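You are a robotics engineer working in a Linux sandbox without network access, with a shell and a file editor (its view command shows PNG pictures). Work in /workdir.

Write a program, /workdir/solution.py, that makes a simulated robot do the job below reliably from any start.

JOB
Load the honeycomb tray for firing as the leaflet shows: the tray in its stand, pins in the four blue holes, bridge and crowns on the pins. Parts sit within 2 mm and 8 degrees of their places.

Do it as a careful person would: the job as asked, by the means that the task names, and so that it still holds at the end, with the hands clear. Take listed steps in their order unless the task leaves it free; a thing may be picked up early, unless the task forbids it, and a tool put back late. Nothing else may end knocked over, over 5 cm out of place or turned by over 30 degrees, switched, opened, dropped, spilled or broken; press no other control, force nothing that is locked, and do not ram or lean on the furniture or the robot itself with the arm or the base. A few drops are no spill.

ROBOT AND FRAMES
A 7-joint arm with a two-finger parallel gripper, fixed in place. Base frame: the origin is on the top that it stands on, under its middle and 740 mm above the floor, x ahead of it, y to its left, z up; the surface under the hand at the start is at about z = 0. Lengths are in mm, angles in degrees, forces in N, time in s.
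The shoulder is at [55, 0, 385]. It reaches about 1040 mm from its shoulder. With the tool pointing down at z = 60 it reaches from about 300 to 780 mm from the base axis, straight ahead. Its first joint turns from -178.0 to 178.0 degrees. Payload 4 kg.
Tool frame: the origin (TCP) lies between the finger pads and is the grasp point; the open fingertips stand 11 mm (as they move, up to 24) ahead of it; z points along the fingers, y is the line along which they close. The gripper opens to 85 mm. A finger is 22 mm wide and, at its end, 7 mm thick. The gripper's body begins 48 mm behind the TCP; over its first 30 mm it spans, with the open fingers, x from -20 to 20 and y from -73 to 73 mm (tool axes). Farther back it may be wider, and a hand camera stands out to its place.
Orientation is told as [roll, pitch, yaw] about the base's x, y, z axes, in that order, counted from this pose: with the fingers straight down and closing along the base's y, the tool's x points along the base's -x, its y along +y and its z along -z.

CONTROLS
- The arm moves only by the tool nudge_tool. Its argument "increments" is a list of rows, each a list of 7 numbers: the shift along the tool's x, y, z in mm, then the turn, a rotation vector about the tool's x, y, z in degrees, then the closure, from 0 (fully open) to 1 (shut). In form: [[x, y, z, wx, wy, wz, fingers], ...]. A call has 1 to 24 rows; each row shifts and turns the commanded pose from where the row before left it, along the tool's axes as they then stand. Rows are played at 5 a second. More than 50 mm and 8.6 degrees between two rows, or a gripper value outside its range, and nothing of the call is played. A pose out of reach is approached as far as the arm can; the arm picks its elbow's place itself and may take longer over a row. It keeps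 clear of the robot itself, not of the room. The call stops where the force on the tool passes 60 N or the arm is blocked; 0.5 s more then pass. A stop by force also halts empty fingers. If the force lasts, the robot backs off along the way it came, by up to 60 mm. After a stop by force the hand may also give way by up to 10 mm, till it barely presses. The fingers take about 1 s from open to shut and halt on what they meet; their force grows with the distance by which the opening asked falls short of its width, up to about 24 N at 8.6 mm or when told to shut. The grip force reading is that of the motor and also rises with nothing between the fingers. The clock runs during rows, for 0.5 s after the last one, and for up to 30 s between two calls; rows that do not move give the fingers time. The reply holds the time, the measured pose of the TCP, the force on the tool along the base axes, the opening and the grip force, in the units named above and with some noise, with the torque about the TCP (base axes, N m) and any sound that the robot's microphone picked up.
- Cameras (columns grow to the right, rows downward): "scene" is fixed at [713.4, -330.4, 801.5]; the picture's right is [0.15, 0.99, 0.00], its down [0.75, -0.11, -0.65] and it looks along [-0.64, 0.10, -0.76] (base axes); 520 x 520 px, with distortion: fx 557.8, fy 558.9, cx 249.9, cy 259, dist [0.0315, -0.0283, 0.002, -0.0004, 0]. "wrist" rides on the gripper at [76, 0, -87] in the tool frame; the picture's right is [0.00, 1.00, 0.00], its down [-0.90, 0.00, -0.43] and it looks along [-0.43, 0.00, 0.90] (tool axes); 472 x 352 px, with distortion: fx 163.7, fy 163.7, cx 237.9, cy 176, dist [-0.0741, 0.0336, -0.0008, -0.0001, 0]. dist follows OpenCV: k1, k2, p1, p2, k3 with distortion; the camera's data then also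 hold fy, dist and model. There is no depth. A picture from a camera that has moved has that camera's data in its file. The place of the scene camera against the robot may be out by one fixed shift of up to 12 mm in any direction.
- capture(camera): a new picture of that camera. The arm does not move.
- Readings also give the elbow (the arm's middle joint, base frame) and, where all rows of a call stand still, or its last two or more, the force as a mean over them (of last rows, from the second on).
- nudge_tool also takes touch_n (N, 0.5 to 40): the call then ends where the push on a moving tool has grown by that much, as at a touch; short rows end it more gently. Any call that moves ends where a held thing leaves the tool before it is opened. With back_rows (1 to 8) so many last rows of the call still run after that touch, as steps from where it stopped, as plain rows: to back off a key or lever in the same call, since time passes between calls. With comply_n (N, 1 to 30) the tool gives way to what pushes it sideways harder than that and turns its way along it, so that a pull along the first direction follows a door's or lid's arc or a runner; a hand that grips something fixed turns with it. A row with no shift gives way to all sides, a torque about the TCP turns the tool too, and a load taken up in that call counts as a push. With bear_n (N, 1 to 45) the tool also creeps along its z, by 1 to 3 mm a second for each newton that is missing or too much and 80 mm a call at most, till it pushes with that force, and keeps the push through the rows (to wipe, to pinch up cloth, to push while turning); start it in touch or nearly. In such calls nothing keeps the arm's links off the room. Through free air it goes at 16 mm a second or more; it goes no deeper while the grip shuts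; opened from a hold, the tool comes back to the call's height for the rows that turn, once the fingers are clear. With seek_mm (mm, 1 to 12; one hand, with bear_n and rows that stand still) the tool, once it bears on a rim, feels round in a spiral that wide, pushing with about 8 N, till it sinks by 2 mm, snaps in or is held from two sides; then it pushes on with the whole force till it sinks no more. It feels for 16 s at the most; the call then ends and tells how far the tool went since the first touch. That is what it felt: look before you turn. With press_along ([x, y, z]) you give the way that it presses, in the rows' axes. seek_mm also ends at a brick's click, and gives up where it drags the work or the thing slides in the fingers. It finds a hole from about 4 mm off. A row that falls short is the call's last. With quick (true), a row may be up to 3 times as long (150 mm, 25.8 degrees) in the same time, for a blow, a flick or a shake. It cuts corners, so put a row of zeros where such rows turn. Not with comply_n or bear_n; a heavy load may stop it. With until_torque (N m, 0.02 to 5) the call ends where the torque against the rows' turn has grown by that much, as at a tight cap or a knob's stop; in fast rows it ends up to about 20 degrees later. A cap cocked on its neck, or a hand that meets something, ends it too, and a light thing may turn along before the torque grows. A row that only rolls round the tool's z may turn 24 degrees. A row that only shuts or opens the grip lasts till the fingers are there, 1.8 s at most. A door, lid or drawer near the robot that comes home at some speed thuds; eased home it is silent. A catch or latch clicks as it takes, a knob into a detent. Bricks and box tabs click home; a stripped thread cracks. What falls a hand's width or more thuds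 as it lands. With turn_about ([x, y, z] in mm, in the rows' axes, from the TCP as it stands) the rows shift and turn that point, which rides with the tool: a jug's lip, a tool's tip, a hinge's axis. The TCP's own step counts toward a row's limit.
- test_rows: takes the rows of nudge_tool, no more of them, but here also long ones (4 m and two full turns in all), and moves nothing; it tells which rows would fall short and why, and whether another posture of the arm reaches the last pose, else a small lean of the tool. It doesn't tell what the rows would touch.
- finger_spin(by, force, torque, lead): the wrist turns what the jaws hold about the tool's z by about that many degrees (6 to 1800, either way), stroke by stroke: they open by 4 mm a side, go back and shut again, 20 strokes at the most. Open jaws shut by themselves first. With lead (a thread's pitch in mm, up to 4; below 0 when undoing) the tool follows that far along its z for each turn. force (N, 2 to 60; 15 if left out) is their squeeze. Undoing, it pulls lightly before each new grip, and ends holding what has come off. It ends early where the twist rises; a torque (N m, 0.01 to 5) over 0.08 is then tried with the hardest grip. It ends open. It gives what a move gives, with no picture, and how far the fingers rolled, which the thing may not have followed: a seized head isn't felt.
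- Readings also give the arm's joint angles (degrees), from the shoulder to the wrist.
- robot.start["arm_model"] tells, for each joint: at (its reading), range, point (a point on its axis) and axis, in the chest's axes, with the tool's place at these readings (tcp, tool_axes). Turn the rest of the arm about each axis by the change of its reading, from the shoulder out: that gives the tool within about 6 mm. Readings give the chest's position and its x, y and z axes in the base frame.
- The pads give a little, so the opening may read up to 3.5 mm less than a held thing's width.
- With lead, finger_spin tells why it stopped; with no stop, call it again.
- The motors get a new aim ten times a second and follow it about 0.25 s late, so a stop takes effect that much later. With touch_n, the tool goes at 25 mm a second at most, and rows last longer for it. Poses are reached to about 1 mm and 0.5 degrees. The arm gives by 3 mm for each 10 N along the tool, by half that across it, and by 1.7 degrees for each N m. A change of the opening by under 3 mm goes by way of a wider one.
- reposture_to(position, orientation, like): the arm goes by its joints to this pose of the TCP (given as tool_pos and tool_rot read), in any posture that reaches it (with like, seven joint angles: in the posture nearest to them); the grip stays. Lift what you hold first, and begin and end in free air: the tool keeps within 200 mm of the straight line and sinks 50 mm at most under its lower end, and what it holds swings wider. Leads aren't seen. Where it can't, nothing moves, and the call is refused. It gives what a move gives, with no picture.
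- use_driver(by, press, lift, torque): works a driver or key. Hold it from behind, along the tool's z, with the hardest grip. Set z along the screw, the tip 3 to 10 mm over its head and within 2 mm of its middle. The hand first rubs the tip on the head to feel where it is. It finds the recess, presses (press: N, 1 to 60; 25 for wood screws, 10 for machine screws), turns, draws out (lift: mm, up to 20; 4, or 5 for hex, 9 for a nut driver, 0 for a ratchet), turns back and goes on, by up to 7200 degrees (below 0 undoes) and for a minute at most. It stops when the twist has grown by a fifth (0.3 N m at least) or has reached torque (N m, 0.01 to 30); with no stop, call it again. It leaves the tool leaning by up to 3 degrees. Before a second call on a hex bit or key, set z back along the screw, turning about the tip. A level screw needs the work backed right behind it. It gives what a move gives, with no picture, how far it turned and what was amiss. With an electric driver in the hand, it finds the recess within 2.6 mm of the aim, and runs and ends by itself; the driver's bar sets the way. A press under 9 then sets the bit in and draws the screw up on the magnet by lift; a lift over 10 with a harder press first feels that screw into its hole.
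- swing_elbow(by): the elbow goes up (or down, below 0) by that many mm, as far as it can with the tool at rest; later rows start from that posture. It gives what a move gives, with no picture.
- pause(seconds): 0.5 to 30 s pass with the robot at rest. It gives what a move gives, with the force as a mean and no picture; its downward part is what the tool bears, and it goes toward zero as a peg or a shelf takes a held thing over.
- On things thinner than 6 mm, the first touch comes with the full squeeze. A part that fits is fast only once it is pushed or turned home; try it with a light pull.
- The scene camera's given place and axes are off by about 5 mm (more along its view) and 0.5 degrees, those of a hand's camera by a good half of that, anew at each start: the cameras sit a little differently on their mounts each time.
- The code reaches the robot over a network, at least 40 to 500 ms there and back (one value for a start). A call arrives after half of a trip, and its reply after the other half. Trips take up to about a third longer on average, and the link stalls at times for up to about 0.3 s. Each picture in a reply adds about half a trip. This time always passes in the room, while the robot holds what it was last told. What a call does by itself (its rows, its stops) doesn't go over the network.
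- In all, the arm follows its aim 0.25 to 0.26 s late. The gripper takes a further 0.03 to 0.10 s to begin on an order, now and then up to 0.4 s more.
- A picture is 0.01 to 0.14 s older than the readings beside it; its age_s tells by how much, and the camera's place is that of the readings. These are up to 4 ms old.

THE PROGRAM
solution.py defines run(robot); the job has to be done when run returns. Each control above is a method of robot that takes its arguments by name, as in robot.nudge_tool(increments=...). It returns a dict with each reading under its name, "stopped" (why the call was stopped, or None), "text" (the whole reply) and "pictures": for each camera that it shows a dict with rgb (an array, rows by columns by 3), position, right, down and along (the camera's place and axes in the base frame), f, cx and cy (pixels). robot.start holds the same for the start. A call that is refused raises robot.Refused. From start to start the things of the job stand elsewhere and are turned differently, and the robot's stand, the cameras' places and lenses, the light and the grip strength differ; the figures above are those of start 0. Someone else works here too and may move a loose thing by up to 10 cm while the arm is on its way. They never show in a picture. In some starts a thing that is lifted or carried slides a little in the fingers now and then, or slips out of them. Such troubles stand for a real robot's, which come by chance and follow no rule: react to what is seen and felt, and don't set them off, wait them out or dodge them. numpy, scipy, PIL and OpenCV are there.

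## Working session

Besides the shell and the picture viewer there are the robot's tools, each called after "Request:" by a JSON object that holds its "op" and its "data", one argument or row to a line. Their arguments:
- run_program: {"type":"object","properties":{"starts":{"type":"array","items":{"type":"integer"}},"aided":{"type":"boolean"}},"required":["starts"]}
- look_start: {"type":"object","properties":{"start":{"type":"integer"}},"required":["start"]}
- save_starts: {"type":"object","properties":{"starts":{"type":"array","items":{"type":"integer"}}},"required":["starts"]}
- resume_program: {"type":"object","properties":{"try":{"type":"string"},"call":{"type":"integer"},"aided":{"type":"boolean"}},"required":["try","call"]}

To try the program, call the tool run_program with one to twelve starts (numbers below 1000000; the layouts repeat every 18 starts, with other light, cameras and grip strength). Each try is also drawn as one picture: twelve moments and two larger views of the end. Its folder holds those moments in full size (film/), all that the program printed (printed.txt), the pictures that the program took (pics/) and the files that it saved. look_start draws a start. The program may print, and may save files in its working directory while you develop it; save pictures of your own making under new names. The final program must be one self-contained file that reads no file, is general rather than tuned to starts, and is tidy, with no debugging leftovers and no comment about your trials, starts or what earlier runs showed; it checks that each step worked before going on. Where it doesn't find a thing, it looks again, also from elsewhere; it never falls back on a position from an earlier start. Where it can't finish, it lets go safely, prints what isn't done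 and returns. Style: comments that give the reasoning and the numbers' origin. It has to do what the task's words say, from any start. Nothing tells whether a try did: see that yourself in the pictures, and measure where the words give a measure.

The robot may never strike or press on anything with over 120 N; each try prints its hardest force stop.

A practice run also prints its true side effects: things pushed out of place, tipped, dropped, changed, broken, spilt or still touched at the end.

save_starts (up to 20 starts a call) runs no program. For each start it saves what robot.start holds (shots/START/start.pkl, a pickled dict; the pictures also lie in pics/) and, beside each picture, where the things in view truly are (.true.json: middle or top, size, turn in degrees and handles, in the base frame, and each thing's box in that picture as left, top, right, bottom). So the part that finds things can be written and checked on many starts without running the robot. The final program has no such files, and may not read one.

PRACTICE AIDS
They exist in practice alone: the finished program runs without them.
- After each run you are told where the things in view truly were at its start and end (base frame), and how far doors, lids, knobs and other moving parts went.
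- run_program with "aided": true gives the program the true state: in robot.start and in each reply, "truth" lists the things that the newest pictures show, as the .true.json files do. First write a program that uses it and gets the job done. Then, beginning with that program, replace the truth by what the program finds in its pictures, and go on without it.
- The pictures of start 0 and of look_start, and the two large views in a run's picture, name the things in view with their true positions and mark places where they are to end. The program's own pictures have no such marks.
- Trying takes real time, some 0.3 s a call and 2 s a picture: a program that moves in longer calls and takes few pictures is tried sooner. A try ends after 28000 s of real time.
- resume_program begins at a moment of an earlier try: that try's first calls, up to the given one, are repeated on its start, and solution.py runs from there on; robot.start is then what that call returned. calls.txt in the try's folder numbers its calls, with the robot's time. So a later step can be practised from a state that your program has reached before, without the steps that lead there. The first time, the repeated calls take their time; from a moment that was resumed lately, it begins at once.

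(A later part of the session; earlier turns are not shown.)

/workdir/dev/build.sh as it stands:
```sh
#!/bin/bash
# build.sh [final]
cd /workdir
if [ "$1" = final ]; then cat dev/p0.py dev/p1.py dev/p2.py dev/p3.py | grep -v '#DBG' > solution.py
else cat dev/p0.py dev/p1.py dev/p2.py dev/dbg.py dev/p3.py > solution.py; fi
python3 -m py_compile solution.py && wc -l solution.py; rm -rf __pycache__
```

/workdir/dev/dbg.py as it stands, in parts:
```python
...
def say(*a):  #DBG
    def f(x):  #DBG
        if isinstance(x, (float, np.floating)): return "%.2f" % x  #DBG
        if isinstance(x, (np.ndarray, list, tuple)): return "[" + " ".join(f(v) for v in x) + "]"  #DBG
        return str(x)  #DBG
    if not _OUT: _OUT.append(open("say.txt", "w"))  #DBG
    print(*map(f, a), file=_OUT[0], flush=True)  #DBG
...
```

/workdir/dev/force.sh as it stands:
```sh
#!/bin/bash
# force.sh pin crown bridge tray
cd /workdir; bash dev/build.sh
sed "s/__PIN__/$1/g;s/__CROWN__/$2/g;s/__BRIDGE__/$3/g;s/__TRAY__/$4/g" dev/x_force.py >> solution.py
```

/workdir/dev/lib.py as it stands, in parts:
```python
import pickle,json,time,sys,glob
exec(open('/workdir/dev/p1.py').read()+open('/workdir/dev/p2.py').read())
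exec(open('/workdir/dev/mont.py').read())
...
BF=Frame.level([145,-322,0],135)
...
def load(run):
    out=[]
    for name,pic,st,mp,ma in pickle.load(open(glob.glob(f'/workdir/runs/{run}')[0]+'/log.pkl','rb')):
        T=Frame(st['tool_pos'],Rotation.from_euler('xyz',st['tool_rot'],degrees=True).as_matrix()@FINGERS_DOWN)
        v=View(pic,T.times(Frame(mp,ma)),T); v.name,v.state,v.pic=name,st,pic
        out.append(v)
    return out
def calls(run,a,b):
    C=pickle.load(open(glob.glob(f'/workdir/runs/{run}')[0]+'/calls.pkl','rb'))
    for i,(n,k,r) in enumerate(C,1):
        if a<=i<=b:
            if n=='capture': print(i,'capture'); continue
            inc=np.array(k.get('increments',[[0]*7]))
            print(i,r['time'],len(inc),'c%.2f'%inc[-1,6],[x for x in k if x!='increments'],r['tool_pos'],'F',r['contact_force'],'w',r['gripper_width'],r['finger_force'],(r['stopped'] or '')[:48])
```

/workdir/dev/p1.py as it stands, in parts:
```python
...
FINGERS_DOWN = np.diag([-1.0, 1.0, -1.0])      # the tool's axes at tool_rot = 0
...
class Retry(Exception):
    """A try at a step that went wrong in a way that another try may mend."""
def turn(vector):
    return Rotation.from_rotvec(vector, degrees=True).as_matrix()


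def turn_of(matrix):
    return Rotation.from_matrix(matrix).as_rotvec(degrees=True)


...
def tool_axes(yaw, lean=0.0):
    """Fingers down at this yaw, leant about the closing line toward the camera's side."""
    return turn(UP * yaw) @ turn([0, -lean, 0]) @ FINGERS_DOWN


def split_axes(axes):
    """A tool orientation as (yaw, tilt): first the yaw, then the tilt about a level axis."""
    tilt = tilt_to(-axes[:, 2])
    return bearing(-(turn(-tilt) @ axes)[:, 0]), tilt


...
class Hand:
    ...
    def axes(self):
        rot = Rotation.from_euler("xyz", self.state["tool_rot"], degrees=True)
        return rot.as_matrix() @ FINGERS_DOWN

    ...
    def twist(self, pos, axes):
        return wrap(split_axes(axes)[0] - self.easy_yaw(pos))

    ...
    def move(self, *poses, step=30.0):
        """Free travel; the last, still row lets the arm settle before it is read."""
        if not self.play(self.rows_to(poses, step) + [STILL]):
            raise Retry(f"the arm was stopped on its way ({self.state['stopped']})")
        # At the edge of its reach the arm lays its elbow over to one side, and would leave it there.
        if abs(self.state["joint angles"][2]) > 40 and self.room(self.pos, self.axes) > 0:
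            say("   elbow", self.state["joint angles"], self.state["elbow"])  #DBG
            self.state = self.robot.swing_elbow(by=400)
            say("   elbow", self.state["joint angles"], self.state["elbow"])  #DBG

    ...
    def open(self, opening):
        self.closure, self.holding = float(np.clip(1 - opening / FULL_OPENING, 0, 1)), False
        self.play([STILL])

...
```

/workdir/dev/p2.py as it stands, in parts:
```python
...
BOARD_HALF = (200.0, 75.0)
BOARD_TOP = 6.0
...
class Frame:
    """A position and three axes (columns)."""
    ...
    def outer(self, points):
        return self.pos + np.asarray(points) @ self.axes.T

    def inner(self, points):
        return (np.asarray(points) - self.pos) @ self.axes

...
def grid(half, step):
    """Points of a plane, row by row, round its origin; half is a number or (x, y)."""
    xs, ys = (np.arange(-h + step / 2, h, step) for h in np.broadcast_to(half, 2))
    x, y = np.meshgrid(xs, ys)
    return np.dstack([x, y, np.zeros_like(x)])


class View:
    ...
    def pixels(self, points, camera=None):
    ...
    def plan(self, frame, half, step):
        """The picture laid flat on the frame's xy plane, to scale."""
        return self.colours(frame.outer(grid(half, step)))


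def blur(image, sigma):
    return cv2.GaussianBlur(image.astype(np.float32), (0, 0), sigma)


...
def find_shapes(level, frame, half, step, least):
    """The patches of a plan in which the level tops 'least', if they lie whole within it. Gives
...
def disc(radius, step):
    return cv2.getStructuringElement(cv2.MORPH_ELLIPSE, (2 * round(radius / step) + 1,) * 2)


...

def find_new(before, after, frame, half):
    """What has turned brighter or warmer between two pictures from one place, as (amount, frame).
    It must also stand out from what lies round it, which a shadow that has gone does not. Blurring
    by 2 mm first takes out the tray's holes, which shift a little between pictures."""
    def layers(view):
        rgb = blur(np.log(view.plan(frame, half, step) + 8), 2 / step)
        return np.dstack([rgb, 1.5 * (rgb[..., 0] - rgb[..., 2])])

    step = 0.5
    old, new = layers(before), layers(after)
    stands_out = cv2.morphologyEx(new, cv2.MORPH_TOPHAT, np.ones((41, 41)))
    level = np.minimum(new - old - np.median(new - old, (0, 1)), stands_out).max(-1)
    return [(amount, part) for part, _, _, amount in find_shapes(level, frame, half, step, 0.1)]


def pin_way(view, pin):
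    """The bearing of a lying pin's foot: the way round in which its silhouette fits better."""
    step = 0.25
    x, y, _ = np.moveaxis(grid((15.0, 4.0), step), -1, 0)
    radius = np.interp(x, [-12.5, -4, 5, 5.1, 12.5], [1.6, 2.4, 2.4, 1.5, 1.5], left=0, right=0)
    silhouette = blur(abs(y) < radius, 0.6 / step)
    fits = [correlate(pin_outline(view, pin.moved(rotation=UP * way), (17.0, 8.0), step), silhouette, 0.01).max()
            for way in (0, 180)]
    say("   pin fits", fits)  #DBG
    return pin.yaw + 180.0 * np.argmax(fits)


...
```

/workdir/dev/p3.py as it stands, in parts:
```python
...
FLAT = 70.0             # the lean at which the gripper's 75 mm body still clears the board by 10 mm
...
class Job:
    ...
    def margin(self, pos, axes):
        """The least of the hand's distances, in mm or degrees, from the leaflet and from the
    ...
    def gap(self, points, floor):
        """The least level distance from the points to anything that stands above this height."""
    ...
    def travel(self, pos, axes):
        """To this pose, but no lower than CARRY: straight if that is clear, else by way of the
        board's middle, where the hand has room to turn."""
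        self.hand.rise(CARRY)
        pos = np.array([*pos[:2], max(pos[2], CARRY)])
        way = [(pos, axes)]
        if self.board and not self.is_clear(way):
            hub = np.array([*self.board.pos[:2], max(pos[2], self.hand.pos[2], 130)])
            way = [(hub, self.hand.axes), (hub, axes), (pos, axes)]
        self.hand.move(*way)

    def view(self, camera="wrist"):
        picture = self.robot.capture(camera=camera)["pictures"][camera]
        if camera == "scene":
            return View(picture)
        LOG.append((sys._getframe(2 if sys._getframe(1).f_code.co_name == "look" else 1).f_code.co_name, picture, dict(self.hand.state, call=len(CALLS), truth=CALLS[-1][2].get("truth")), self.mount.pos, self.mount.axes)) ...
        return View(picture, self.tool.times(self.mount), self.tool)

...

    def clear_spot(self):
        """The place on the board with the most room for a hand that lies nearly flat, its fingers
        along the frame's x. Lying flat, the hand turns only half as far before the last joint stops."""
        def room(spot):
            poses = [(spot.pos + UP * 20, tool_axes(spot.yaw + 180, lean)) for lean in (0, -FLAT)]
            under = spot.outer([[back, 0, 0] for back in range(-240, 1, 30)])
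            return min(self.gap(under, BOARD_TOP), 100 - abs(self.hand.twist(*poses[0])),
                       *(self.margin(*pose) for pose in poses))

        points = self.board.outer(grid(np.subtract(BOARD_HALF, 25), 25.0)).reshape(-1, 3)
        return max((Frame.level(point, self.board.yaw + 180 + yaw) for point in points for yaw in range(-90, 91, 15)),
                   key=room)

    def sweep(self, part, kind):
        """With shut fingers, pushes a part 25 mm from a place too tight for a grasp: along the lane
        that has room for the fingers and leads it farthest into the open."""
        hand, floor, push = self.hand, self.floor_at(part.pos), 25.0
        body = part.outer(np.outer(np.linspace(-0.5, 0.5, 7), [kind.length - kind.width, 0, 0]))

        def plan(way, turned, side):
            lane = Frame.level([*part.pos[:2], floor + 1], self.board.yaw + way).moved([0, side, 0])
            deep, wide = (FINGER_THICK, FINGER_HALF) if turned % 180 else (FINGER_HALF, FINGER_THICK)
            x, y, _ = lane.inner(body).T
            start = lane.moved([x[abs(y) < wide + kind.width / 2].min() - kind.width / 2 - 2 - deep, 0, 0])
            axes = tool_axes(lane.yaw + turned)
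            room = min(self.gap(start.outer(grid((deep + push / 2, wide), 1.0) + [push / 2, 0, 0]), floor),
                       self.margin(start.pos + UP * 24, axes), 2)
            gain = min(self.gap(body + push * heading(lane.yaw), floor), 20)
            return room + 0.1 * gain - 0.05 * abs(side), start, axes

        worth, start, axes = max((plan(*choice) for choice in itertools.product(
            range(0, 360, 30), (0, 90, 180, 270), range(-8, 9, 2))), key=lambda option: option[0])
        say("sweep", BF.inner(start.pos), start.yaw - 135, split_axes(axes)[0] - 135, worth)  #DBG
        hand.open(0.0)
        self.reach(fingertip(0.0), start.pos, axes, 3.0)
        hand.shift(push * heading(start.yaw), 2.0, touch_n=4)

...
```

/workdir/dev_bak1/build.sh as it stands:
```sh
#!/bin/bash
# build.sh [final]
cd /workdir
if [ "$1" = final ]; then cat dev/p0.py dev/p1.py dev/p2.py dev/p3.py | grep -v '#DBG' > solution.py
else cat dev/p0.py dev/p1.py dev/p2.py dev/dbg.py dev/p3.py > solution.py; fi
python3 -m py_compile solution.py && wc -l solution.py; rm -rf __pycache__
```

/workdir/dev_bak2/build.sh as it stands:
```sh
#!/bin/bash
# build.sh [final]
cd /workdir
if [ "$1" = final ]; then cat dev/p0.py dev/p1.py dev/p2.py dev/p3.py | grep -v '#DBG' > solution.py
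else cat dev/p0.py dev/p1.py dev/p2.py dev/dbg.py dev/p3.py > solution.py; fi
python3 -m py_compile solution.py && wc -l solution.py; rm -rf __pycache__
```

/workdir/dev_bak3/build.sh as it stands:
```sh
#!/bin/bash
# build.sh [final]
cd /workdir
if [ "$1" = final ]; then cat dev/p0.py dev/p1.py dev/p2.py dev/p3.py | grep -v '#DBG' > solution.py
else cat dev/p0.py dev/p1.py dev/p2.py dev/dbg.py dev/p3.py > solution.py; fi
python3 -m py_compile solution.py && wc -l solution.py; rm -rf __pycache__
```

```bash
cd /workdir; sed -n '/FORCED/,$p' runs/021_start47/say.txt | cut -c1-200 | head -80; echo -----;  sed -n '/^inspect/,$p' runs/021_start48/say.txt | cut -c1-220 | head -90
```

```text
FORCED DROP pin 2 6
      is [-91.22 13.44 8.00] 171.00 90
      is [-118.09 34.65 20.00] -45.00 0
      is [-85.56 34.65 20.00] -45.00 0
      is [-181.73 34.65 20.00] -45.00 0
RETRY dropped [161.30 -367.00 94.90] [-43.35 20.29 94.90]
inspect [0.00 0.00 0.00 0.00] [0.13 0.14 0.00] -0.02 0.13
   new 0 10.77 [-59.43 -84.46 4.00] 63.42
   new 0 7.45 [10.71 5.00 38.89] 53.30
   new -105 27.50 [-91.79 15.26 10.00] 81.47
   new -105 17.91 [-152.75 203.10 4.00] 174.54
   new 105 87.15 [160.76 146.02 4.00] -156.66
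   new 105 52.65 [144.91 186.51 4.00] 46.00
   new 105 11.75 [129.27 218.12 4.00] 57.94
   new 105 8.72 [103.16 222.17 4.00] 97.38
spot [-162.55 -37.33 6.00] -90.00 -28.86
bring [160.76 146.02 0.00] 0 0 0 -13.43 swing 0.00
sweep [148.06 124.03 1.00] -300.00 -300.00 4.00
RETRY the fingers had no room round a fallen pin [-70.60 -312.00 24.00] [159.52 145.38 24.00]
inspect [0.00 0.00 0.00 0.00] [0.03 0.18 0.00] -0.05 0.13
   new 0 8.74 [-59.37 -84.48 4.00] 64.38
   new 0 7.65 [15.44 -20.16 38.89] 129.64
   new 0 8.78 [-2.31 14.40 38.89] -153.89
   new 0 6.73 [14.16 27.59 38.89] 137.37
   new -105 14.79 [-82.96 -229.45 4.00] 134.41
   new -105 29.84 [-91.19 14.06 10.00] 81.23
   new -105 26.45 [-94.35 216.63 4.00] 120.14
   new 105 31.60 [159.76 145.47 4.00] -156.67
   new 105 30.32 [142.71 181.64 4.00] -139.07
   new 105 19.07 [97.48 219.73 4.00] -162.69
spot [-162.55 -37.33 6.00] -90.00 -28.86
bring [-91.19 14.06 6.00] 0 8 0 3.85 swing 0.00
   floor at [-91.15 14.25 6.05] [-0.10 0.10 1.30]
gripped 4.70 30.00 [7.98 -0.07 25.21] [0.00 0.90 -0.10] [[171.00 90]]
   laid [-0.36 -2.67 -0.20] [0.20 0.50 0.80]
   pin fits [0.93 0.98]
on spot [2.48 -0.63 2.40] -98.75 81.25 [[171.00 90]]
bring [-163.86 -35.13 6.00] 0 0 0 4 swing -171.25
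gripped 5.20 29.70 [0.20 -0.42 24.10] [-1.60 -1.20 4.60] [[171.00 90]]
   laid [0.11 0.35 0.10] [-0.10 -0.20 0.30]
   pin fits [0.98 0.93]
on spot [-1.07 0.82 2.40] -89.88 -89.88 [[0.00 90]]
   floor at [-163.37 -38.15 6.03] [0.00 0.50 1.10]
gripped 5.20 30.10 [-5.63 0.35 35.12] [0.10 -0.20 -0.30] []
over [0.25 0.02 3.17]
down [0.25 -0.68 -4.83] [-0.30 0.00 1.30] 5.20
inspect [1.00 0.00 0.00 0.00] [0.13 0.61 0.00] 0.52 0.12
pin [-117.18 34.35 32.00] [0.12 0.58 0.00] 0.00
gripped 4.70 30.00 [-0.49 -0.02 33.50] [-0.20 -1.60 -0.30] [[-45.00 1]]
FORCED DROP pin 0 4
      is [9.19 14.85 40.00] -24.00 0
      is [-118.09 34.65 20.00] -33.00 2
      is [-85.56 34.65 20.00] -45.00 0
      is [-181.73 34.65 20.00] -45.00 0
RETRY dropped [173.00 -384.20 94.30] [-63.78 24.18 94.30]
inspect [1.00 0.00 0.00 0.00] [-0.04 0.82 0.00] 0.43 0.11
pin [-117.38 34.33 32.00] [0.27 0.45 0.00] 0.00
gripped 5.10 29.50 [-0.60 0.02 33.30] [-0.60 -0.50 -0.10] [[-34.00 1]]
over [0.16 0.28 2.71]
down [0.12 0.34 -8.19] [-0.30 0.00 4.30] 5.10
inspect [1.00 1.00 0.00 0.00] [0.01 0.33 0.00] 0.21 0.16
pin [-85.79 34.75 32.00] [0.14 -0.21 0.00] 0.00
gripped 4.70 29.80 [-0.34 0.29 33.50] [-0.50 0.40 -0.20] [[-45.00 0]]
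over [-0.30 0.04 2.20]
down [-0.25 0.20 -8.10] [-0.10 0.10 0.90] 4.70
inspect [1.00 1.00 1.00 0.00] [0.53 -0.00 0.00] 0.21 0.15
pin [-181.41 33.82 32.00] [0.32 1.11 -0.00] 0.00
gripped 5.00 29.90 [0.42 -0.18 32.60] [-0.80 -1.00 0.90] [[-45.00 1]]
over [-0.01 0.11 3.20]
down [-0.01 0.01 -8.00] [0.80 -0.20 0.70] 5.00
inspect [1.00 1.00 1.00 1.00] [0.48 0.12 0.00] 0.25 0.20
bridge [110.72 -25.21 18.50] [0.17 -0.22 0.00] 0.60
gripped 10.20 28.50 [-1.26 0.11 21.49] [-0.30 0.20 0.50] [[137.00 1]]
over [0.41 0.16 2.79]
down [0.61 -1.14 -6.21] [0.80 1.90 1.80] 10.20
inspect [2.00 2.00 1.00 1.00] [0.50 0.10 0.00] 0.19 0.20
crown [90.37 34.55 18.50] [0.42 0.06 0.00] -17.29
gripped 9.40 27.60 [-0.12 -0.03 20.70] [-0.50 0.00 -1.00] [[134.00 0]]
over [-0.03 0.06 3.31]
down [-0.23 -0.74 -5.99] [-0.10 0.00 1.50] 9.40
-----
inspect [0.00 0.00 0.00 0.00] [-0.08 -0.02 0.00] -0.08 0.08
pin [-85.83 34.50 32.00] [0.06 0.06 -0.00] 0.00
gripped 4.50 37.10 [-0.03 0.28 34.90] [0.00 0.20 -0.30] [[-45.00 0]]
RETRY it slipped out of the fingers [181.80 -406.90 94.30] [-86.05 34.01 94.30]
inspect [0.00 0.00 0.00 0.00] [-0.07 -0.10 0.00] -0.07 0.09
   new -105 29.43 [-98.30 -22.01 10.00] -142.18
   new -105 12.79 [-128.14 221.44 4.00] 174.23
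   new 105 27.30 [158.28 152.37 4.00] -154.57
   new 105 21.82 [140.57 187.22 4.00] 54.57
   new 105 23.31 [128.40 214.50 4.00] 75.60
spot [-135.41 -36.85 6.00] -90.00 -27.84
bring [-98.30 -22.01 6.00] 0 0 0 4 swing 0.00
gripped 5.40 37.40 [-0.23 -1.38 24.21] [-0.50 -0.50 4.40] [[-52.00 90]]
   laid [-0.01 -0.81 0.19] [-0.10 0.60 0.60]
   pin fits [0.95 0.99]
on spot [1.12 -0.12 2.40] -143.21 36.79 [[-52.00 90]]
bring [-136.11 -35.97 6.00] 0 0 0 4 swing -126.79
   floor at [-135.85 -34.88 6.14] [0.00 -0.20 0.30]
gripped 5.10 37.00 [0.98 0.12 25.30] [-0.80 0.90 -0.10] [[-54.00 90]]
   laid [0.48 0.28 -0.70] [0.00 -0.30 1.60]
   pin fits [0.99 0.95]
on spot [-0.48 0.09 2.40] -89.93 -89.93 [[180.00 90]]
  ! 130  out of reach, approached as far as the arm can: row 8 (row 8: joint 4 at its end (1 is at the shoulder); short by 0.0 mm and 3.0 degrees)
RETRY the hand met something above the part [143.60 -319.60 61.40] [2.69 -0.71 61.40]
  ! 133  out of reach, approached as far as the arm can: row 1 (row 1: joint 4 at its end (1 is at the shoulder); short by 11.0 mm and 0.0 degrees)
  ! 134  out of reach, approached as far as the arm can: row 1 (row 1: joint 4 at its end (1 is at the shoulder); short by 11.0 mm and 0.0 degrees)
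  ! 136  out of reach, approached as far as the arm can: row 1 (row 1: joint 4 at its end (1 is at the shoulder); short by 11.0 mm and 0.0 degrees)
inspect [0.00 0.00 0.00 0.00] [-0.19 0.18 0.00] -0.03 0.10
   new -105 24.53 [-58.61 -229.87 4.00] 134.11
   new -105 14.87 [-110.42 -227.58 4.00] 126.81
   new -105 32.10 [-134.57 -38.05 10.00] 89.64
   new 105 89.45 [159.43 150.21 4.00] -155.50
   new 105 55.65 [135.05 201.23 4.00] 68.26
spot [-135.41 -36.85 6.00] -90.00 -27.84
bring [159.43 150.21 0.00] 0 0 0 4 swing 0.00
   floor at [158.92 150.08 0.34] [-0.60 0.10 0.50]
RETRY the fingers closed to 0.0 mm instead of 4.8 mm [-73.30 -315.90 25.50] [158.67 150.05 25.50]
inspect [0.00 0.00 0.00 0.00] [0.18 -0.01 0.00] -0.07 0.11
   new -105 31.99 [-135.26 -37.79 10.00] 89.87
   new 105 27.51 [146.76 148.14 4.00] -148.87
   new 105 10.00 [148.27 183.53 4.00] 55.75
   new 105 10.24 [170.77 188.29 4.00] -170.02
spot [-135.41 -36.85 6.00] -90.00 -27.84
bring [146.76 148.14 0.00] 0 0 0 4 swing 0.00
RETRY the fingers closed to 0.0 mm instead of 4.8 mm [-63.30 -322.90 23.80] [146.65 147.93 23.80]
inspect [0.00 0.00 0.00 0.00] [0.36 -0.00 0.00] -0.06 0.10
   new -105 13.99 [-65.12 -229.35 4.00] 134.49
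   new -105 31.18 [-134.69 -37.92 10.00] 89.87
   new -105 7.06 [-129.47 219.68 4.00] 172.10
   new 105 74.74 [158.28 151.19 4.00] -155.18
   new 105 52.25 [134.93 200.94 4.00] 68.93
   new 105 11.14 [152.64 188.97 4.00] 55.67
spot [-135.41 -36.85 6.00] -90.00 -27.84
bring [158.28 151.19 0.00] 0 0 0 3.93 swing 0.00
sweep [145.60 129.23 1.00] -300.00 -300.00 4.00
RETRY the fingers had no room round a fallen pin [-72.60 -317.50 23.90] [157.05 150.68 23.90]
inspect [0.00 0.00 0.00 0.00] [0.09 0.13 0.00] 0.01 0.10
   new -105 10.62 [-65.26 -229.51 4.00] 134.58
   new -105 30.84 [-134.98 -37.50 10.00] 89.28
   new 105 56.08 [157.43 149.00 4.00] -155.38
   new 105 46.93 [134.55 201.10 4.00] 68.73
spot [-135.41 -36.85 6.00] -90.00 -27.84
   pin fits [0.99 0.96]
on spot [-0.30 0.05 2.40] -89.93 -89.93 [[180.00 90]]
  ! 233  out of reach, approached as far as the arm can: row 9 (row 9: joint 4 at its end (1 is at the shoulder); short by 0.0 mm and 7.0 degrees)
RETRY the hand met something above the part [143.60 -323.00 61.30] [0.28 1.70 61.30]
inspect [0.00 0.00 0.00 0.00] [-0.24 -0.42 0.00] 0.01 0.11
   new -105 31.98 [-135.01 -37.80 10.00] 89.55
   new -105 15.82 [-127.23 222.33 4.00] 174.21
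spot [-135.41 -36.85 6.00] -90.00 -27.84
   pin fits [0.99 0.95]
on spot [-0.57 0.16 2.40] -90.00 -90.00 [[180.00 90]]
  ! 259  out of reach, approached as far as the arm can: row 9 (row 9: joint 4 at its end (1 is at the shoulder); short by 0.0 mm and 7.0 degrees)
RETRY the hand met something above the part [142.70 -320.10 61.60] [2.97 0.28 61.60]
   elbow [-133.30 85.20 -91.60 135.60 -94.60 -87.30 147.70] [-235.10 -295.70 425.60]
  ! 265  out of reach, approached as far as the arm can: row 1
   elbow [-108.50 39.20 -30.20 136.20 -114.30 -20.40 169.80] [-29.50 -246.00 711.60]
inspect [0.00 0.00 0.00 0.00] [0.03 -0.56 0.00] 0.06 0.10
   new -105 29.52 [-135.04 -37.86 10.00] 89.60
  ! 276  out of reach, approached as far as the arm can: row 6 (row 6: joint 7 at its end (1 is at the shoulder); short by 19.0 mm and 6.0 degrees)
   elbow [-135.00 99.00 -104.40 134.10 -93.50 -106.50 175.40] [-243.20 -287.70 321.10]
  ! 277  out of reach, approached as far as the arm can: row 1
   elbow [-135.00 98.90 -104.30 134.10 -93.50 -106.50 175.30] [-244.30 -287.50 326.40]
   new 105 13.32 [127.33 -26.09 10.00] 45.13
   new 105 16.36 [139.05 37.20 10.00] -141.48
   new 105 6.41 [96.80 37.65 10.00] 50.44
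   new 105 6.50 [147.65 67.93 10.00] 168.62
   new 105 33.93 [141.07 141.96 4.00] -147.89
   new 105 38.55 [109.82 186.59 4.00] 130.40
   new 105 12.79 [130.18 188.93 4.00] 61.49
```

```bash
cd /workdir; cat > dev/t_j.py <<'EOF'
exec(open('/workdir/dev/lib.py').read())
run,a,b=sys.argv[1],int(sys.argv[2]),int(sys.argv[3])
C=pickle.load(open(glob.glob(f'/workdir/runs/{run}')[0]+'/calls.pkl','rb'))
for i,(n,k,r) in enumerate(C,1):
    if a<=i<=b and n!='capture':
        ax=Rotation.from_euler('xyz',r['tool_rot'],degrees=True).as_matrix()@FINGERS_DOWN
        w=np.array(r['tool_pos'])-309*ax[:,2]-[55,0,385]
        print(i,n[:5],len(k.get('increments',[])),np.round(BF.inner(r['tool_pos'])),np.round(r['tool_rot']),np.round(r['joint angles']),'wrist',round(np.linalg.norm(w)),np.round(r['elbow']),(r['stopped'] or '')[:20])
EOF
python3 dev/t_j.py 021_start48 116 138; echo; python3 dev/t_j.py 021_start48 258 282; python3 - <<'EOF'
import pickle,glob
s=pickle.load(open(sorted(glob.glob('/workdir/shots/*/start.pkl'))[0],'rb'))
print(s['arm_model'])
EOF
```

```text
116 nudge 1 [-136.  -35.   31.] [  -0.    0. -144.] [-71.  54. -13. 106.  28.  23.  74.] wrist 450 [ 166. -324.  630.] 
117 nudge 4 [-136.  -35.   43.] [  -0.    0. -144.] [-72.  53. -14. 106.  28.  24.  74.] wrist 448 [ 161. -321.  636.] 
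118 nudge 5 [-136.  -35.   95.] [  -0.    0. -144.] [-74.  47. -18. 106.  26.  31.  76.] wrist 449 [ 135. -295.  676.] 
119 nudge 18 [-134.  -38.   96.] [-0.  0. 90.] [-53.  45.  13. 108. -20.  29.  -9.] wrist 443 [ 235. -239.  680.] 
120 nudge 11 [-135.  -38.   44.] [-0.  0. 90.] [-55.  52.  10. 108. -22.  22.  -8.] wrist 445 [ 243. -274.  646.] 
121 nudge 17 [-135.  -38.   31.] [-0.  0. 90.] [-56.  53.  10. 108. -22.  21.  -8.] wrist 446 [ 246. -282.  637.] stopped in row 12: t
122 nudge 2 [-135.  -38.   32.] [-0.  0. 90.] [-56.  53.  10. 108. -22.  21.  -8.] wrist 445 [ 247. -283.  636.] 
123 nudge 1 [-135.  -38.   32.] [-0.  0. 90.] [-56.  53.  10. 108. -22.  21.  -8.] wrist 445 [ 247. -283.  636.] 
124 nudge 6 [-135.  -38.   95.] [-0.  0. 90.] [-53.  45.  13. 108. -20.  29. -10.] wrist 443 [ 236. -245.  679.] 
125 nudge 4 [-81. -89.  96.] [ 0.  0. 90.] [-49.  41.  12. 120. -22.  20. -11.] wrist 381 [ 239. -213.  700.] 
126 nudge 3 [-81. -91.  54.] [ 0.  0. 90.] [-51.  47.   8. 120. -24.  14. -10.] wrist 380 [ 248. -243.  667.] 
128 nudge 1 [-81. -91.  54.] [ 0.  0. 90.] [-51.  47.   8. 121. -24.  14. -10.] wrist 380 [ 249. -245.  670.] 
129 nudge 4 [-81. -91.  95.] [ 0.  0. 90.] [-48.  41.  12. 121. -23.  20. -11.] wrist 379 [ 239. -209.  700.] 
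130 nudge 21 [  2.   0. 130.] [-0. 18. 90.] [-71.  33.  -1. 145. -25. -16.   5.] wrist 245 [ 129. -217.  738.] 
131 nudge 17 [ 3. -1. 61.] [-0. 18. 90.] [-75.  50.  -6. 145. -19. -33.  -1.] wrist 243 [ 138. -310.  659.] stopped in row 16: t
132 nudge 1 [ 3. -1. 61.] [-0. 18. 90.] [-75.  50.  -6. 145. -19. -33.  -1.] wrist 243 [ 138. -310.  659.] 
133 nudge 3 [ 3. -1. 61.] [-0. 18. 90.] [-75.  50.  -6. 145. -19. -33.  -1.] wrist 243 [ 138. -310.  659.] 
134 nudge 3 [ 3. -1. 61.] [-0. 18. 90.] [-75.  50.  -6. 145. -19. -33.  -1.] wrist 243 [ 138. -310.  659.] 
135 nudge 1 [ 3. -1. 61.] [-0. 18. 90.] [-75.  50.  -6. 145. -19. -33.  -1.] wrist 243 [ 138. -310.  659.] 
136 nudge 3 [ 3. -1. 61.] [-0. 18. 90.] [-75.  50.  -6. 145. -19. -33.  -1.] wrist 243 [ 138. -310.  659.] 
137 nudge 10 [ 74.  20. 110.] [  0.   0. 150.] [-89.  35.  -3. 137.  14.   8.  42.] wrist 285 [  58. -240.  728.] 

258 nudge 4 [-83. -90.  95.] [-0. -0. 90.] [-38.  44.  28. 121. -46.  27.  11.] wrist 382 [ 290. -186.  688.] 
259 nudge 21 [  2.   1. 130.] [-0. 19. 90.] [-103.   44.  -47.  145.  -65.  -41.   45.] wrist 240 [ -13. -280.  690.] 
260 nudge 17 [ 3.  0. 62.] [ 0. 19. 90.] [-115.   94.  -80.  145.  -63.  -97.   61.] wrist 239 [-130. -374.  363.] stopped in row 16: t
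261 nudge 1 [ 3.  0. 62.] [ 0. 19. 90.] [-115.   94.  -80.  145.  -63.  -97.   61.] wrist 239 [-130. -374.  363.] 
262 nudge 3 [ 2. -0. 94.] [ 0. 19. 90.] [-115.   88.  -85.  145.  -70.  -95.   60.] wrist 237 [-128. -375.  406.] 
263 nudge 1 [ 2.  1. 94.] [ 0. 19. 90.] [-115.   89.  -86.  145.  -71.  -96.   61.] wrist 238 [-129. -374.  401.] 
264 nudge 10 [ 73.  19. 111.] [ -0.   0. 150.] [-133.   85.  -92.  136.  -95.  -87.  148.] wrist 287 [-235. -296.  426.] 
265 swing 0 [ 73.  19. 111.] [ -0.   0. 150.] [-108.   39.  -30.  136. -114.  -20.  170.] wrist 288 [ -30. -246.  712.] 
267 nudge 4 [-10.  34. 100.] [  0.   0. 135.] [-106.   47.  -38.  123. -120.  -32.  157.] wrist 360 [ -27. -291.  673.] 
269 nudge 1 [-10.  34. 101.] [  0.   0. 135.] [-106.   47.  -38.  123. -120.  -32.  157.] wrist 360 [ -28. -289.  674.] 
270 nudge 4 [ 74.  21. 109.] [ -0.   0. 150.] [-114.   42.  -37.  136. -109.  -25.  165.] wrist 289 [ -60. -253.  700.] 
272 nudge 1 [ 74.  21. 108.] [ -0.   0. 150.] [-114.   42.  -37.  136. -109.  -25.  165.] wrist 289 [ -60. -251.  699.] 
273 nudge 5 [-28.  -2. 109.] [  0.  -0. 135.] [-100.   46.  -39.  123. -122.  -33.  152.] wrist 359 [   2. -293.  683.] 
275 nudge 1 [-28.  -2. 109.] [  0.  -0. 135.] [-100.   46.  -39.  123. -121.  -32.  152.] wrist 359 [   2. -293.  683.] 
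276 nudge 9 [ 84.  43. 111.] [  0.   0. 174.] [-135.   99. -104.  134.  -94. -106.  175.] wrist 295 [-243. -288.  321.] 
277 swing 0 [ 84.  43. 111.] [  0.  -0. 174.] [-135.   99. -104.  134.  -94. -106.  175.] wrist 295 [-244. -288.  326.] 
279 nudge 1 [ 84.  43. 111.] [  0.  -0. 174.] [-135.   99. -104.  134.  -94. -106.  175.] wrist 295 [-244. -288.  326.] 
280 nudge 9 [-134.    2.  113.] [  0.  -0. 135.] [-107.   91.  -95.  103.  -91.  -96.  139.] wrist 459 [ -72. -401.  390.] 
281 swing 0 [-134.    2.  113.] [  0.   0. 135.] [ -84.   47.  -26.  104. -147.  -36.  173.] wrist 458 [  84. -308.  672.] 
{'at': [-86.2, 30.91, 3.15, 91.41, -1.92, 57.73, -90.05], 'range': [[-175.0, 175.0], [-126.0, 126.0], [-175.0, 175.0], [2.0, 145.0], [-175.0, 175.0], [-117.0, 117.0], [-175.0, 175.0]], 'point': [[60.0, 0.0, -128.3], [54.6, -0.4, 0.0], [55.4, -108.6, 180.5], [69.0, -216.3, 360.8], [75.6, -392.5, 249.4], [75.9, -482.0, 192.8], [76.1, -482.1, 25.4]], 'axis': [[0.0, 0.0, 1.0], [0.9978, 0.0663, 0.0], [-0.0341, 0.5126, -0.8579], [0.9994, 0.0192, -0.0282], [-0.0011, 0.8456, 0.5339], [1.0, 0.0013, 0.0], [0.0, 0.0001, 1.0]], 'slides': [False, False, False, False, False, False, False], 'tcp': [76.1, -482.1, -116.7], 'tool_axes': [[-1.0, -0.0004, 0.0], [-0.0004, 1.0, -0.0001], [0.0, -0.0001, -1.0]]}
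```

```bash
cd /workdir; python3 - <<'EOF'
p=open('dev/p2.py').read()
old=p[p.index('def find_new('):p.index('def pin_way(')]
new='''def find_new(before, after, frame, half):
    """What has turned brighter or warmer between two pictures from one place, as (amount, frame).
    It must also stand out from what lies round it, which a shadow that has gone does not. Blurring
    by 2 mm takes out the tray's holes, and 1 mm of leeway the edges that shift between pictures."""
    def layers(view):
        rgb = blur(np.log(view.plan(frame, half, step) + 8), 2 / step)
        return np.dstack([rgb, 1.5 * (rgb[..., 0] - rgb[..., 2])])

    step = 0.5
    old, new = layers(before), layers(after)
    gain = new - cv2.dilate(old, disc(1, step)) - np.median(new - old, (0, 1))
    level = np.minimum(gain, cv2.morphologyEx(new, cv2.MORPH_TOPHAT, np.ones((41, 41)))).max(-1)
    level[after.pixels(frame.outer(grid(half, step)))[..., 1] > after.centre[1]] = 0      # the fingers' half
    return [(amount, part) for part, _, _, amount in find_shapes(level, frame, half, step, 0.08)]


'''
p=p.replace(old,new)
open('dev/p2.py','w').write(p)
p=open('dev/p1.py').read()
p=p.replace('''        # At the edge of its reach''','''        goal, axes = poses[-1]
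        if np.linalg.norm(goal - self.pos) > 25 or np.linalg.norm(turn_of(axes @ self.axes.T)) > 8:
            raise Retry("the arm fell short of its goal")
        # At the edge of its reach''')
open('dev/p1.py','w').write(p)
p=open('dev/p3.py').read()
p=p.replace('''            way = [(hub, self.hand.axes), (hub, axes), (pos, axes)]''','''            way = [(hub, tool_axes(split_axes(end)[0])) for end in (self.hand.axes, axes)] + way''')
p=p.replace('''board's middle, where the hand has room to turn."""''','''board's middle, where the hand has room to turn if it is upright."""''')
old=p[p.index('    def clear_spot('):p.index('    def sweep(')]
new='''    def clear_spot(self):
        """The place on the board with the most room for a hand that lies nearly flat, its fingers
        along the frame's x. Lying flat, the hand turns only half as far before the last joint stops."""
        def room(spot):
            poses = [(spot.outer([-30, 0, height]), tool_axes(spot.yaw + 180, lean))
                     for height in (15, CARRY) for lean in (0, -50, -FLAT)]
            under = spot.outer([[back, 0, 0] for back in range(-240, 1, 30)])
            return min(self.gap(under, BOARD_TOP), 90 - abs(self.hand.twist(*poses[0])),
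                       *(self.margin(*pose) for pose in poses))

        points = self.board.outer(grid(np.subtract(BOARD_HALF, 25), 25.0)).reshape(-1, 3)
        return max((Frame.level(point, self.board.yaw + 180 + yaw) for point in points for yaw in range(-90, 91, 15)),
                   key=room)

'''
p=p.replace(old,new)
open('dev/p3.py','w').write(p)
EOF
cat > dev/t_new2.py <<'EOF'
exec(open('/workdir/dev/lib.py').read())
for run in sorted(glob.glob('/workdir/runs/'+sys.argv[1])):
    r=run.split('/')[-1]; first={}; out={}
    for v in load(r):
        if v.name!='look_at_strip': continue
        a=int(round(BF.inner(v.camera.pos)[0]/105))*105
        if a not in first: first[a]=v; continue
        pl=Frame.level(BF.outer([a,0,10]),135)
        T=[np.array(t['centre']) for t in v.state['truth'] if any(k in t['name'] for k in('pin','crown','bridge'))]
        for m,p in find_new(first[a],v,pl,(76.,230.)):
            q=BF.inner(p.pos)
            if abs(q[0]-a)<58 and q[1]<170:
                true=any(np.linalg.norm((t-p.pos)[:2])<7 and (t[2]<18 or t[2]>30) for t in T)
                out.setdefault((true,int(round(q[0]/10))*10,int(round(q[1]/10))*10),[]).append(round(m))
    print(r,'TRUE',{k[1:]:(min(v),max(v)) for k,v in out.items() if k[0]},'\n   FALSE',{k[1:]:max(v) for k,v in out.items() if not k[0] and max(v)>3})
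EOF
python3 dev/t_new2.py '02*'; python3 dev/t_j.py 021_start47 148 172
```

```text
020_start47 TRUE {(-30, 40): (20, 21), (-160, -40): (19, 32)} 
   FALSE {(-170, 30): 8}
020_start48 TRUE {(-100, 30): (37, 44), (-110, 30): (36, 41)} 
   FALSE {(-170, 30): 15}
021_start47 TRUE {(-90, 20): (28, 28), (-90, 10): (30, 30), (10, 20): (14, 16), (-10, 20): (12, 13), (20, -20): (11, 26), (-20, -20): (9, 29), (0, 20): (86, 101)} 
   FALSE {(20, 30): 4, (-60, -80): 4, (-130, -220): 6, (10, 30): 4}
021_start48 TRUE {(-100, -20): (30, 30), (-130, -40): (31, 33), (-140, -40): (30, 33)} 
   FALSE {(30, -220): 5, (-130, -220): 8, (10, -30): 7, (10, 0): 317, (-30, -20): 20, (-20, 10): 4, (-30, 20): 16}
148 nudge 17 [-162.  -38.   30.] [-0.  0. 90.] [-55.  55.  10. 102. -20.  25. -11.] wrist 473 [ 254. -283.  627.] stopped in row 11: t
149 nudge 2 [-162.  -38.   31.] [-0.  0. 90.] [-55.  55.  10. 102. -20.  25. -11.] wrist 473 [ 256. -281.  626.] 
150 nudge 1 [-162.  -38.   31.] [-0.  0. 90.] [-55.  55.  10. 102. -20.  25. -11.] wrist 473 [ 256. -281.  626.] 
151 nudge 6 [-162.  -38.   96.] [-0.  0. 90.] [-53.  47.  13. 103. -18.  32. -12.] wrist 471 [ 243. -247.  670.] 
152 nudge 4 [-110.  -92.   95.] [-0.  0. 90.] [-48.  43.  12. 115. -20.  24. -15.] wrist 407 [ 251. -217.  694.] 
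153 nudge 3 [-110.  -91.   54.] [ 0. -0. 90.] [-50.  48.   9. 115. -22.  18. -13.] wrist 409 [ 260. -245.  662.] 
155 nudge 1 [-110.  -91.   55.] [ 0. -0. 90.] [-50.  48.   9. 115. -22.  18. -13.] wrist 409 [ 262. -245.  664.] 
156 nudge 4 [-110.  -91.   95.] [ 0. -0. 90.] [-48.  43.  12. 115. -20.  24. -14.] wrist 409 [ 248. -216.  688.] 
157 nudge 11 [-150.  -51.   94.] [ 0. 70. 90.] [ -6.  81.  20. 134. -58. -64. -41.] wrist 313 [473. -49. 449.] 
158 nudge 10 [-150.  -51.   48.] [ 0. 70. 90.] [ -6.  88.  18. 128. -60. -64. -43.] wrist 344 [479. -48. 402.] 
159 nudge 14 [-150.  -51.   25.] [ 0. 70. 90.] [ -6.  91.  18. 125. -61. -64. -43.] wrist 359 [480. -48. 373.] stopped in row 14: t
160 nudge 2 [-150.  -52.   26.] [ 0. 70. 90.] [ -6.  91.  18. 125. -61. -64. -43.] wrist 359 [480. -44. 374.] 
161 nudge 1 [-150.  -52.   26.] [ 0. 70. 90.] [ -6.  91.  18. 125. -61. -64. -43.] wrist 359 [480. -44. 374.] 
162 nudge 4 [-150.  -52.   38.] [ 0. 70. 90.] [ -6.  89.  18. 127. -61. -64. -43.] wrist 350 [481. -45. 388.] 
163 nudge 5 [-150.  -52.   96.] [ 0. 70. 90.] [ -5.  81.  21. 134. -58. -63. -42.] wrist 313 [474. -43. 449.] 
164 nudge 14 [-8. 15. 95.] [  0. -20. 134.] [-65.  47.   7. 108.   4.  43.  21.] wrist 443 [ 188. -281.  667.] 
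165 nudge 9 [-8. 14. 69.] [  0. -20. 134.] [-65.  50.   7. 108.   4.  40.  21.] wrist 443 [ 195. -298.  651.] 
166 nudge 8 [-9. 15. 61.] [  0. -20. 134.] [-65.  52.   7. 108.   4.  39.  21.] wrist 444 [ 197. -300.  644.] stopped in row 8: th
167 nudge 1 [-9. 15. 62.] [  0. -20. 134.] [-65.  52.   7. 108.   4.  39.  21.] wrist 444 [ 197. -300.  644.] 
168 nudge 3 [-9. 15. 95.] [  0. -20. 134.] [-65.  47.   7. 108.   4.  43.  22.] wrist 443 [ 187. -280.  672.] 
169 nudge 1 [-9. 15. 95.] [  0. -20. 134.] [-65.  47.   7. 108.   4.  43.  22.] wrist 443 [ 189. -280.  673.] 
170 nudge 5 [ 74.  18. 111.] [  0.  -0. 150.] [-88.  34.  -3. 137.  11.   9.  44.] wrist 286 [  60. -237.  735.] 
172 nudge 5 [-43.  33. 100.] [ -0.   0. 135.] [-77.  41.  -1. 118.   1.  21.  30.] wrist 389 [ 116. -269.  703.] 
```

```bash
cd /workdir; bash dev/force.sh 0.6 0 0 0; cat > dev/brief.sh <<'EOF'
#!/bin/bash
# brief.sh run-glob : the recovery-related lines
for d in /workdir/runs/$1; do echo "== $(basename $d)"; grep -v "mount\|pocket \|^board\|^leaflet\|^over\|^holders\|pin fits\|^tray?\|^seated\|^grasp\|^in hand\|^tray gr\|^spot" $d/say.txt | grep -v "^      is .* 20.00\] -45.00 0" | cut -c1-${2:-130}; done
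EOF
chmod +x dev/brief.sh
```

```text
1406 solution.py
```

Request:
{"op": "run_program", "data": {
  "starts": [48,49,50,51],
  "aided": true
}}

```text
start 48: the program ran to its end; ended at 746 s after 475 calls; force stops 0; side effects: none; picture: runs/022_start48/film.png
truly, at the start (base frame, mm): honeycomb tray middle [315.0, -470.0, 10.0], turned 30.0 degrees; firing pin middle [226.0, -452.0, 20.0], turned -45.0 degrees; unglazed crown middle [57.0, -283.0, 19.0], turned 135.0 degrees; unglazed crown middle [29.0, -254.0, 19.0], turned 135.0 degrees; porcelain bridge middle [85.0, -226.0, 19.0], turned 135.0 degrees
truly, at the end (base frame, mm): honeycomb tray middle [145.0, -321.0, 29.0], turned 135.0 degrees; unglazed crown middle [145.0, -300.0, 51.0], turned 134.0 degrees; unglazed crown middle [167.0, -321.0, 51.0], turned 132.0 degrees; porcelain bridge middle [135.0, -332.0, 51.0], turned 137.0 degrees; steel tray stand middle [145.0, -322.0, 16.0], turned 135.0 degrees; firing board middle [145.0, -322.0, 10.0], turned 135.0 degrees; leaflet middle [-115.0, -450.0, 133.0], turned 144.0 degrees
retry: dropped
retry: dropped
retry: the fingers closed to 0.0 mm instead of 4.8 mm
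retry: the fingers had no room round a fallen pin
retry: dropped

start 49: the program ran to its end; ended at 552 s after 332 calls; force stops 0; side effects: none; picture: runs/022_start49/film.png
truly, at the start (base frame, mm): honeycomb tray middle [314.0, -361.0, 11.0], turned -176.0 degrees; firing pin middle [226.0, -452.0, 20.0], turned -45.0 degrees; firing pin middle [204.0, -430.0, 20.0], turned -45.0 degrees; firing pin middle [181.0, -407.0, 20.0], turned -45.0 degrees; firing pin middle [249.0, -475.0, 20.0], turned -45.0 degrees; unglazed crown middle [57.0, -283.0, 19.0], turned 135.0 degrees; unglazed crown middle [29.0, -254.0, 19.0], turned 135.0 degrees; porcelain bridge middle [85.0, -226.0, 19.0], turned 135.0 degrees; leaflet middle [-86.0, -459.0, 133.0], turned 128.0 degrees; steel tray stand middle [145.0, -322.0, 16.0], turned 135.0 degrees; firing board middle [145.0, -322.0, 10.0], turned 135.0 degrees
truly, at the end (base frame, mm): honeycomb tray middle [146.0, -322.0, 29.0], turned 135.0 degrees; firing pin middle [183.0, -363.0, 8.0], turned -17.0 degrees; firing pin middle [141.0, -339.0, 40.0], turned 3.0 degrees; firing pin middle [129.0, -326.0, 40.0], turned -45.0 degrees; firing pin middle [249.0, -475.0, 20.0], turned -45.0 degrees; unglazed crown middle [57.0, -283.0, 19.0], turned 135.0 degrees; unglazed crown middle [29.0, -254.0, 19.0], turned 135.0 degrees; porcelain bridge middle [85.0, -226.0, 19.0], turned 135.0 degrees; steel tray stand middle [145.0, -322.0, 16.0], turned 135.0 degrees; firing board middle [145.0, -322.0, 10.0], turned 135.0 degrees; leaflet middle [-92.0, -463.0, 133.0], turned 130.0 degrees
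retry: dropped
retry: dropped
retry: the arm fell short of its goal
retry: the arm fell short of its goal
retry: the arm fell short of its goal
retry: the arm fell short of its goal
retry: the arm fell short of its goal
retry: the arm fell short of its goal
retry: the arm fell short of its goal
retry: the arm fell short of its goal
Stopped: the arm fell short of its goal. Not in place: pin, pin, bridge, crown, crown.

start 50: the program ran to its end; ended at 363 s after 205 calls; force stops 0; side effects: none; picture: runs/022_start50/film.png
truly, at the start (base frame, mm): honeycomb tray middle [322.0, -314.0, 7.0], turned 106.0 degrees; firing pin middle [226.0, -452.0, 20.0], turned -45.0 degrees; firing pin middle [204.0, -430.0, 20.0], turned -45.0 degrees; firing pin middle [181.0, -407.0, 20.0], turned -45.0 degrees; firing pin middle [249.0, -475.0, 20.0], turned -45.0 degrees; unglazed crown middle [57.0, -283.0, 19.0], turned 135.0 degrees; unglazed crown middle [29.0, -254.0, 19.0], turned 135.0 degrees; porcelain bridge middle [85.0, -226.0, 19.0], turned 135.0 degrees; steel tray stand middle [145.0, -322.0, 16.0], turned 135.0 degrees; folded teal shirt middle [470.0, -652.0, 29.0], turned 136.0 degrees; firing board middle [145.0, -322.0, 10.0], turned 135.0 degrees; folded teal shirt middle [467.0, -659.0, 9.0], turned 134.0 degrees
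truly, at the end (base frame, mm): honeycomb tray middle [146.0, -322.0, 29.0], turned 135.0 degrees; unglazed crown middle [146.0, -300.0, 51.0], turned 134.0 degrees; unglazed crown middle [168.0, -322.0, 51.0], turned 131.0 degrees; porcelain bridge middle [135.0, -332.0, 51.0], turned 136.0 degrees; steel tray stand middle [145.0, -322.0, 16.0], turned 135.0 degrees; firing board middle [145.0, -322.0, 10.0], turned 135.0 degrees; leaflet middle [-20.0, -547.0, 133.0], turned 135.0 degrees

start 51: the program ran to its end; ended at 870 s after 551 calls; force stops 0; side effects: none; picture: runs/022_start51/film.png
truly, at the start (base frame, mm): honeycomb tray middle [147.0, -450.0, 11.0], turned -134.0 degrees; firing pin middle [226.0, -452.0, 20.0], turned -45.0 degrees; firing pin middle [204.0, -430.0, 20.0], turned -45.0 degrees; firing pin middle [181.0, -407.0, 20.0], turned -45.0 degrees; firing pin middle [249.0, -475.0, 20.0], turned -45.0 degrees; unglazed crown middle [57.0, -283.0, 19.0], turned 135.0 degrees; unglazed crown middle [29.0, -254.0, 19.0], turned 135.0 degrees; porcelain bridge middle [85.0, -226.0, 19.0], turned 135.0 degrees; steel tray stand middle [145.0, -322.0, 16.0], turned 135.0 degrees; firing board middle [145.0, -322.0, 10.0], turned 135.0 degrees; leaflet middle [2.0, -530.0, 133.0], turned 134.0 degrees
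truly, at the end (base frame, mm): honeycomb tray middle [145.0, -321.0, 29.0], turned 135.0 degrees; unglazed crown middle [145.0, -300.0, 51.0], turned 128.0 degrees; unglazed crown middle [166.0, -321.0, 51.0], turned 133.0 degrees; porcelain bridge middle [134.0, -332.0, 51.0], turned 137.0 degrees; steel tray stand middle [145.0, -321.0, 16.0], turned 136.0 degrees; firing board middle [145.0, -322.0, 10.0], turned 135.0 degrees; leaflet middle [2.0, -530.0, 133.0], turned 134.0 degrees
retry: dropped
retry: dropped
retry: dropped
retry: dropped
retry: the fingers had no room round a fallen pin
retry: the fingers had no room round a fallen pin
```

```bash
cd /workdir; dev/brief.sh 022_start49 190 | sed -n '/FORCED/,$p' | tail -52 | head -36; python3 - <<'EOF'
exec(open('/workdir/dev/lib.py').read())
for run in sorted(glob.glob('/workdir/runs/02[12]_*')):
    C=pickle.load(open(run+'/calls.pkl','rb')); seq=[]; last=None; lf=[]
    for i,(n,k,r) in enumerate(C,1):
        for t in r.get('truth') or []:
            if 'crown' in t['name'] and np.linalg.norm((np.array(t['centre'])-r['tool_pos'])[:2])<8 and r['tool_pos'][2]-t['centre'][2]<20:
                s=(round(t['centre'][2]/10),round(t['yaw']-r['tool_rot'][2]),t['tilt'],)
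                if s!=last: seq.append((i,round(t['centre'][2]),*s[1:],r['gripper_width']))
                last=s
            if 'leaflet' in t['name'] and (not lf or np.abs(np.subtract(lf[-1][1],t['centre'])).max()>1): lf.append((i,t['centre']))
    print(run[-11:],seq,lf)
EOF
```

```text
RETRY the arm fell short of its goal [82.50 -310.50 108.60] [52.33 36.06 108.60]
   elbow [-132.20 83.30 -90.30 136.30 -94.70 -85.40 145.80] [-230.10 -299.90 441.30]
  ! 248  out of reach, approached as far as the arm can: row 1
   elbow [-106.50 38.50 -28.80 137.00 -113.80 -19.20 168.00] [-19.30 -246.80 715.20]
inspect [1.00 1.00 0.00 0.00] [-0.80 -0.21 0.00] -0.25 0.14
   new 0 25.58 [-55.62 1.51 10.00] 72.42
   new 0 149.37 [23.66 192.56 4.00] 121.75
   new -105 27.21 [-56.35 1.19 10.00] 71.31
   new -105 23.04 [-98.38 214.36 4.00] 124.07
  ! 261  out of reach, approached as far as the arm can: row 6 (row 6: joint 7 at its end (1 is at the shoulder); short by 13.0 mm and 6.0 degrees)
RETRY the arm fell short of its goal [82.50 -308.90 111.20] [53.46 34.93 111.20]
   elbow [-132.10 81.80 -89.00 136.00 -94.70 -83.50 146.00] [-228.00 -300.10 450.50]
  ! 265  out of reach, approached as far as the arm can: row 1
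   elbow [-105.70 38.20 -27.90 136.70 -115.00 -18.70 169.00] [-16.20 -246.90 716.30]
inspect [1.00 1.00 0.00 0.00] [-0.56 -0.21 0.00] -0.26 0.12
   new 0 27.48 [-56.07 1.54 10.00] 71.98
   new 0 145.63 [24.46 192.22 4.00] 122.46
   new -105 30.51 [-56.08 1.63 10.00] 70.64
   new -105 29.25 [-98.25 214.85 4.00] 123.23
  ! 278  out of reach, approached as far as the arm can: row 6 (row 6: joint 7 at its end (1 is at the shoulder); short by 13.0 mm and 6.0 degrees)
RETRY the arm fell short of its goal [82.60 -309.20 110.30] [53.17 35.07 110.30]
   elbow [-132.60 84.50 -91.20 135.80 -94.60 -86.80 146.30] [-229.50 -299.10 431.40]
  ! 282  out of reach, approached as far as the arm can: row 1
   elbow [-105.80 38.30 -27.30 136.70 -115.70 -18.30 170.20] [-15.60 -249.30 714.70]
inspect [1.00 1.00 0.00 0.00] [-0.44 -0.06 0.00] -0.19 0.13
   new 0 12.57 [-58.98 -83.93 4.00] 67.95
   new 0 27.05 [-55.97 1.20 10.00] 72.63
   new 0 140.40 [22.82 192.57 4.00] 121.25
   new -105 26.38 [-55.94 0.59 10.00] 70.22
   new -105 24.74 [-101.40 215.35 4.00] 120.60
  ! 295  out of reach, approached as far as the arm can: row 6 (row 6: joint 7 at its end (1 is at the shoulder); short by 13.0 mm and 6.0 degrees)
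RETRY the arm fell short of its goal [82.20 -309.80 109.10] [53.03 35.78 109.10]
   elbow [-132.40 83.90 -90.30 136.50 -94.10 -85.70 145.40] [-230.00 -298.20 434.70]
  ! 299  out of reach, approached as far as the arm can: row 1
   elbow [-103.00 37.50 -23.40 137.30 -116.90 -15.60 171.20] [-5.50 -244.90 719.10]
inspect [1.00 1.00 0.00 0.00] [-0.43 -0.42 0.00] -0.26 0.12Traceback (most recent call last):
  File "<stdin>", line 6, in <module>
KeyError: 'tool_pos'
```

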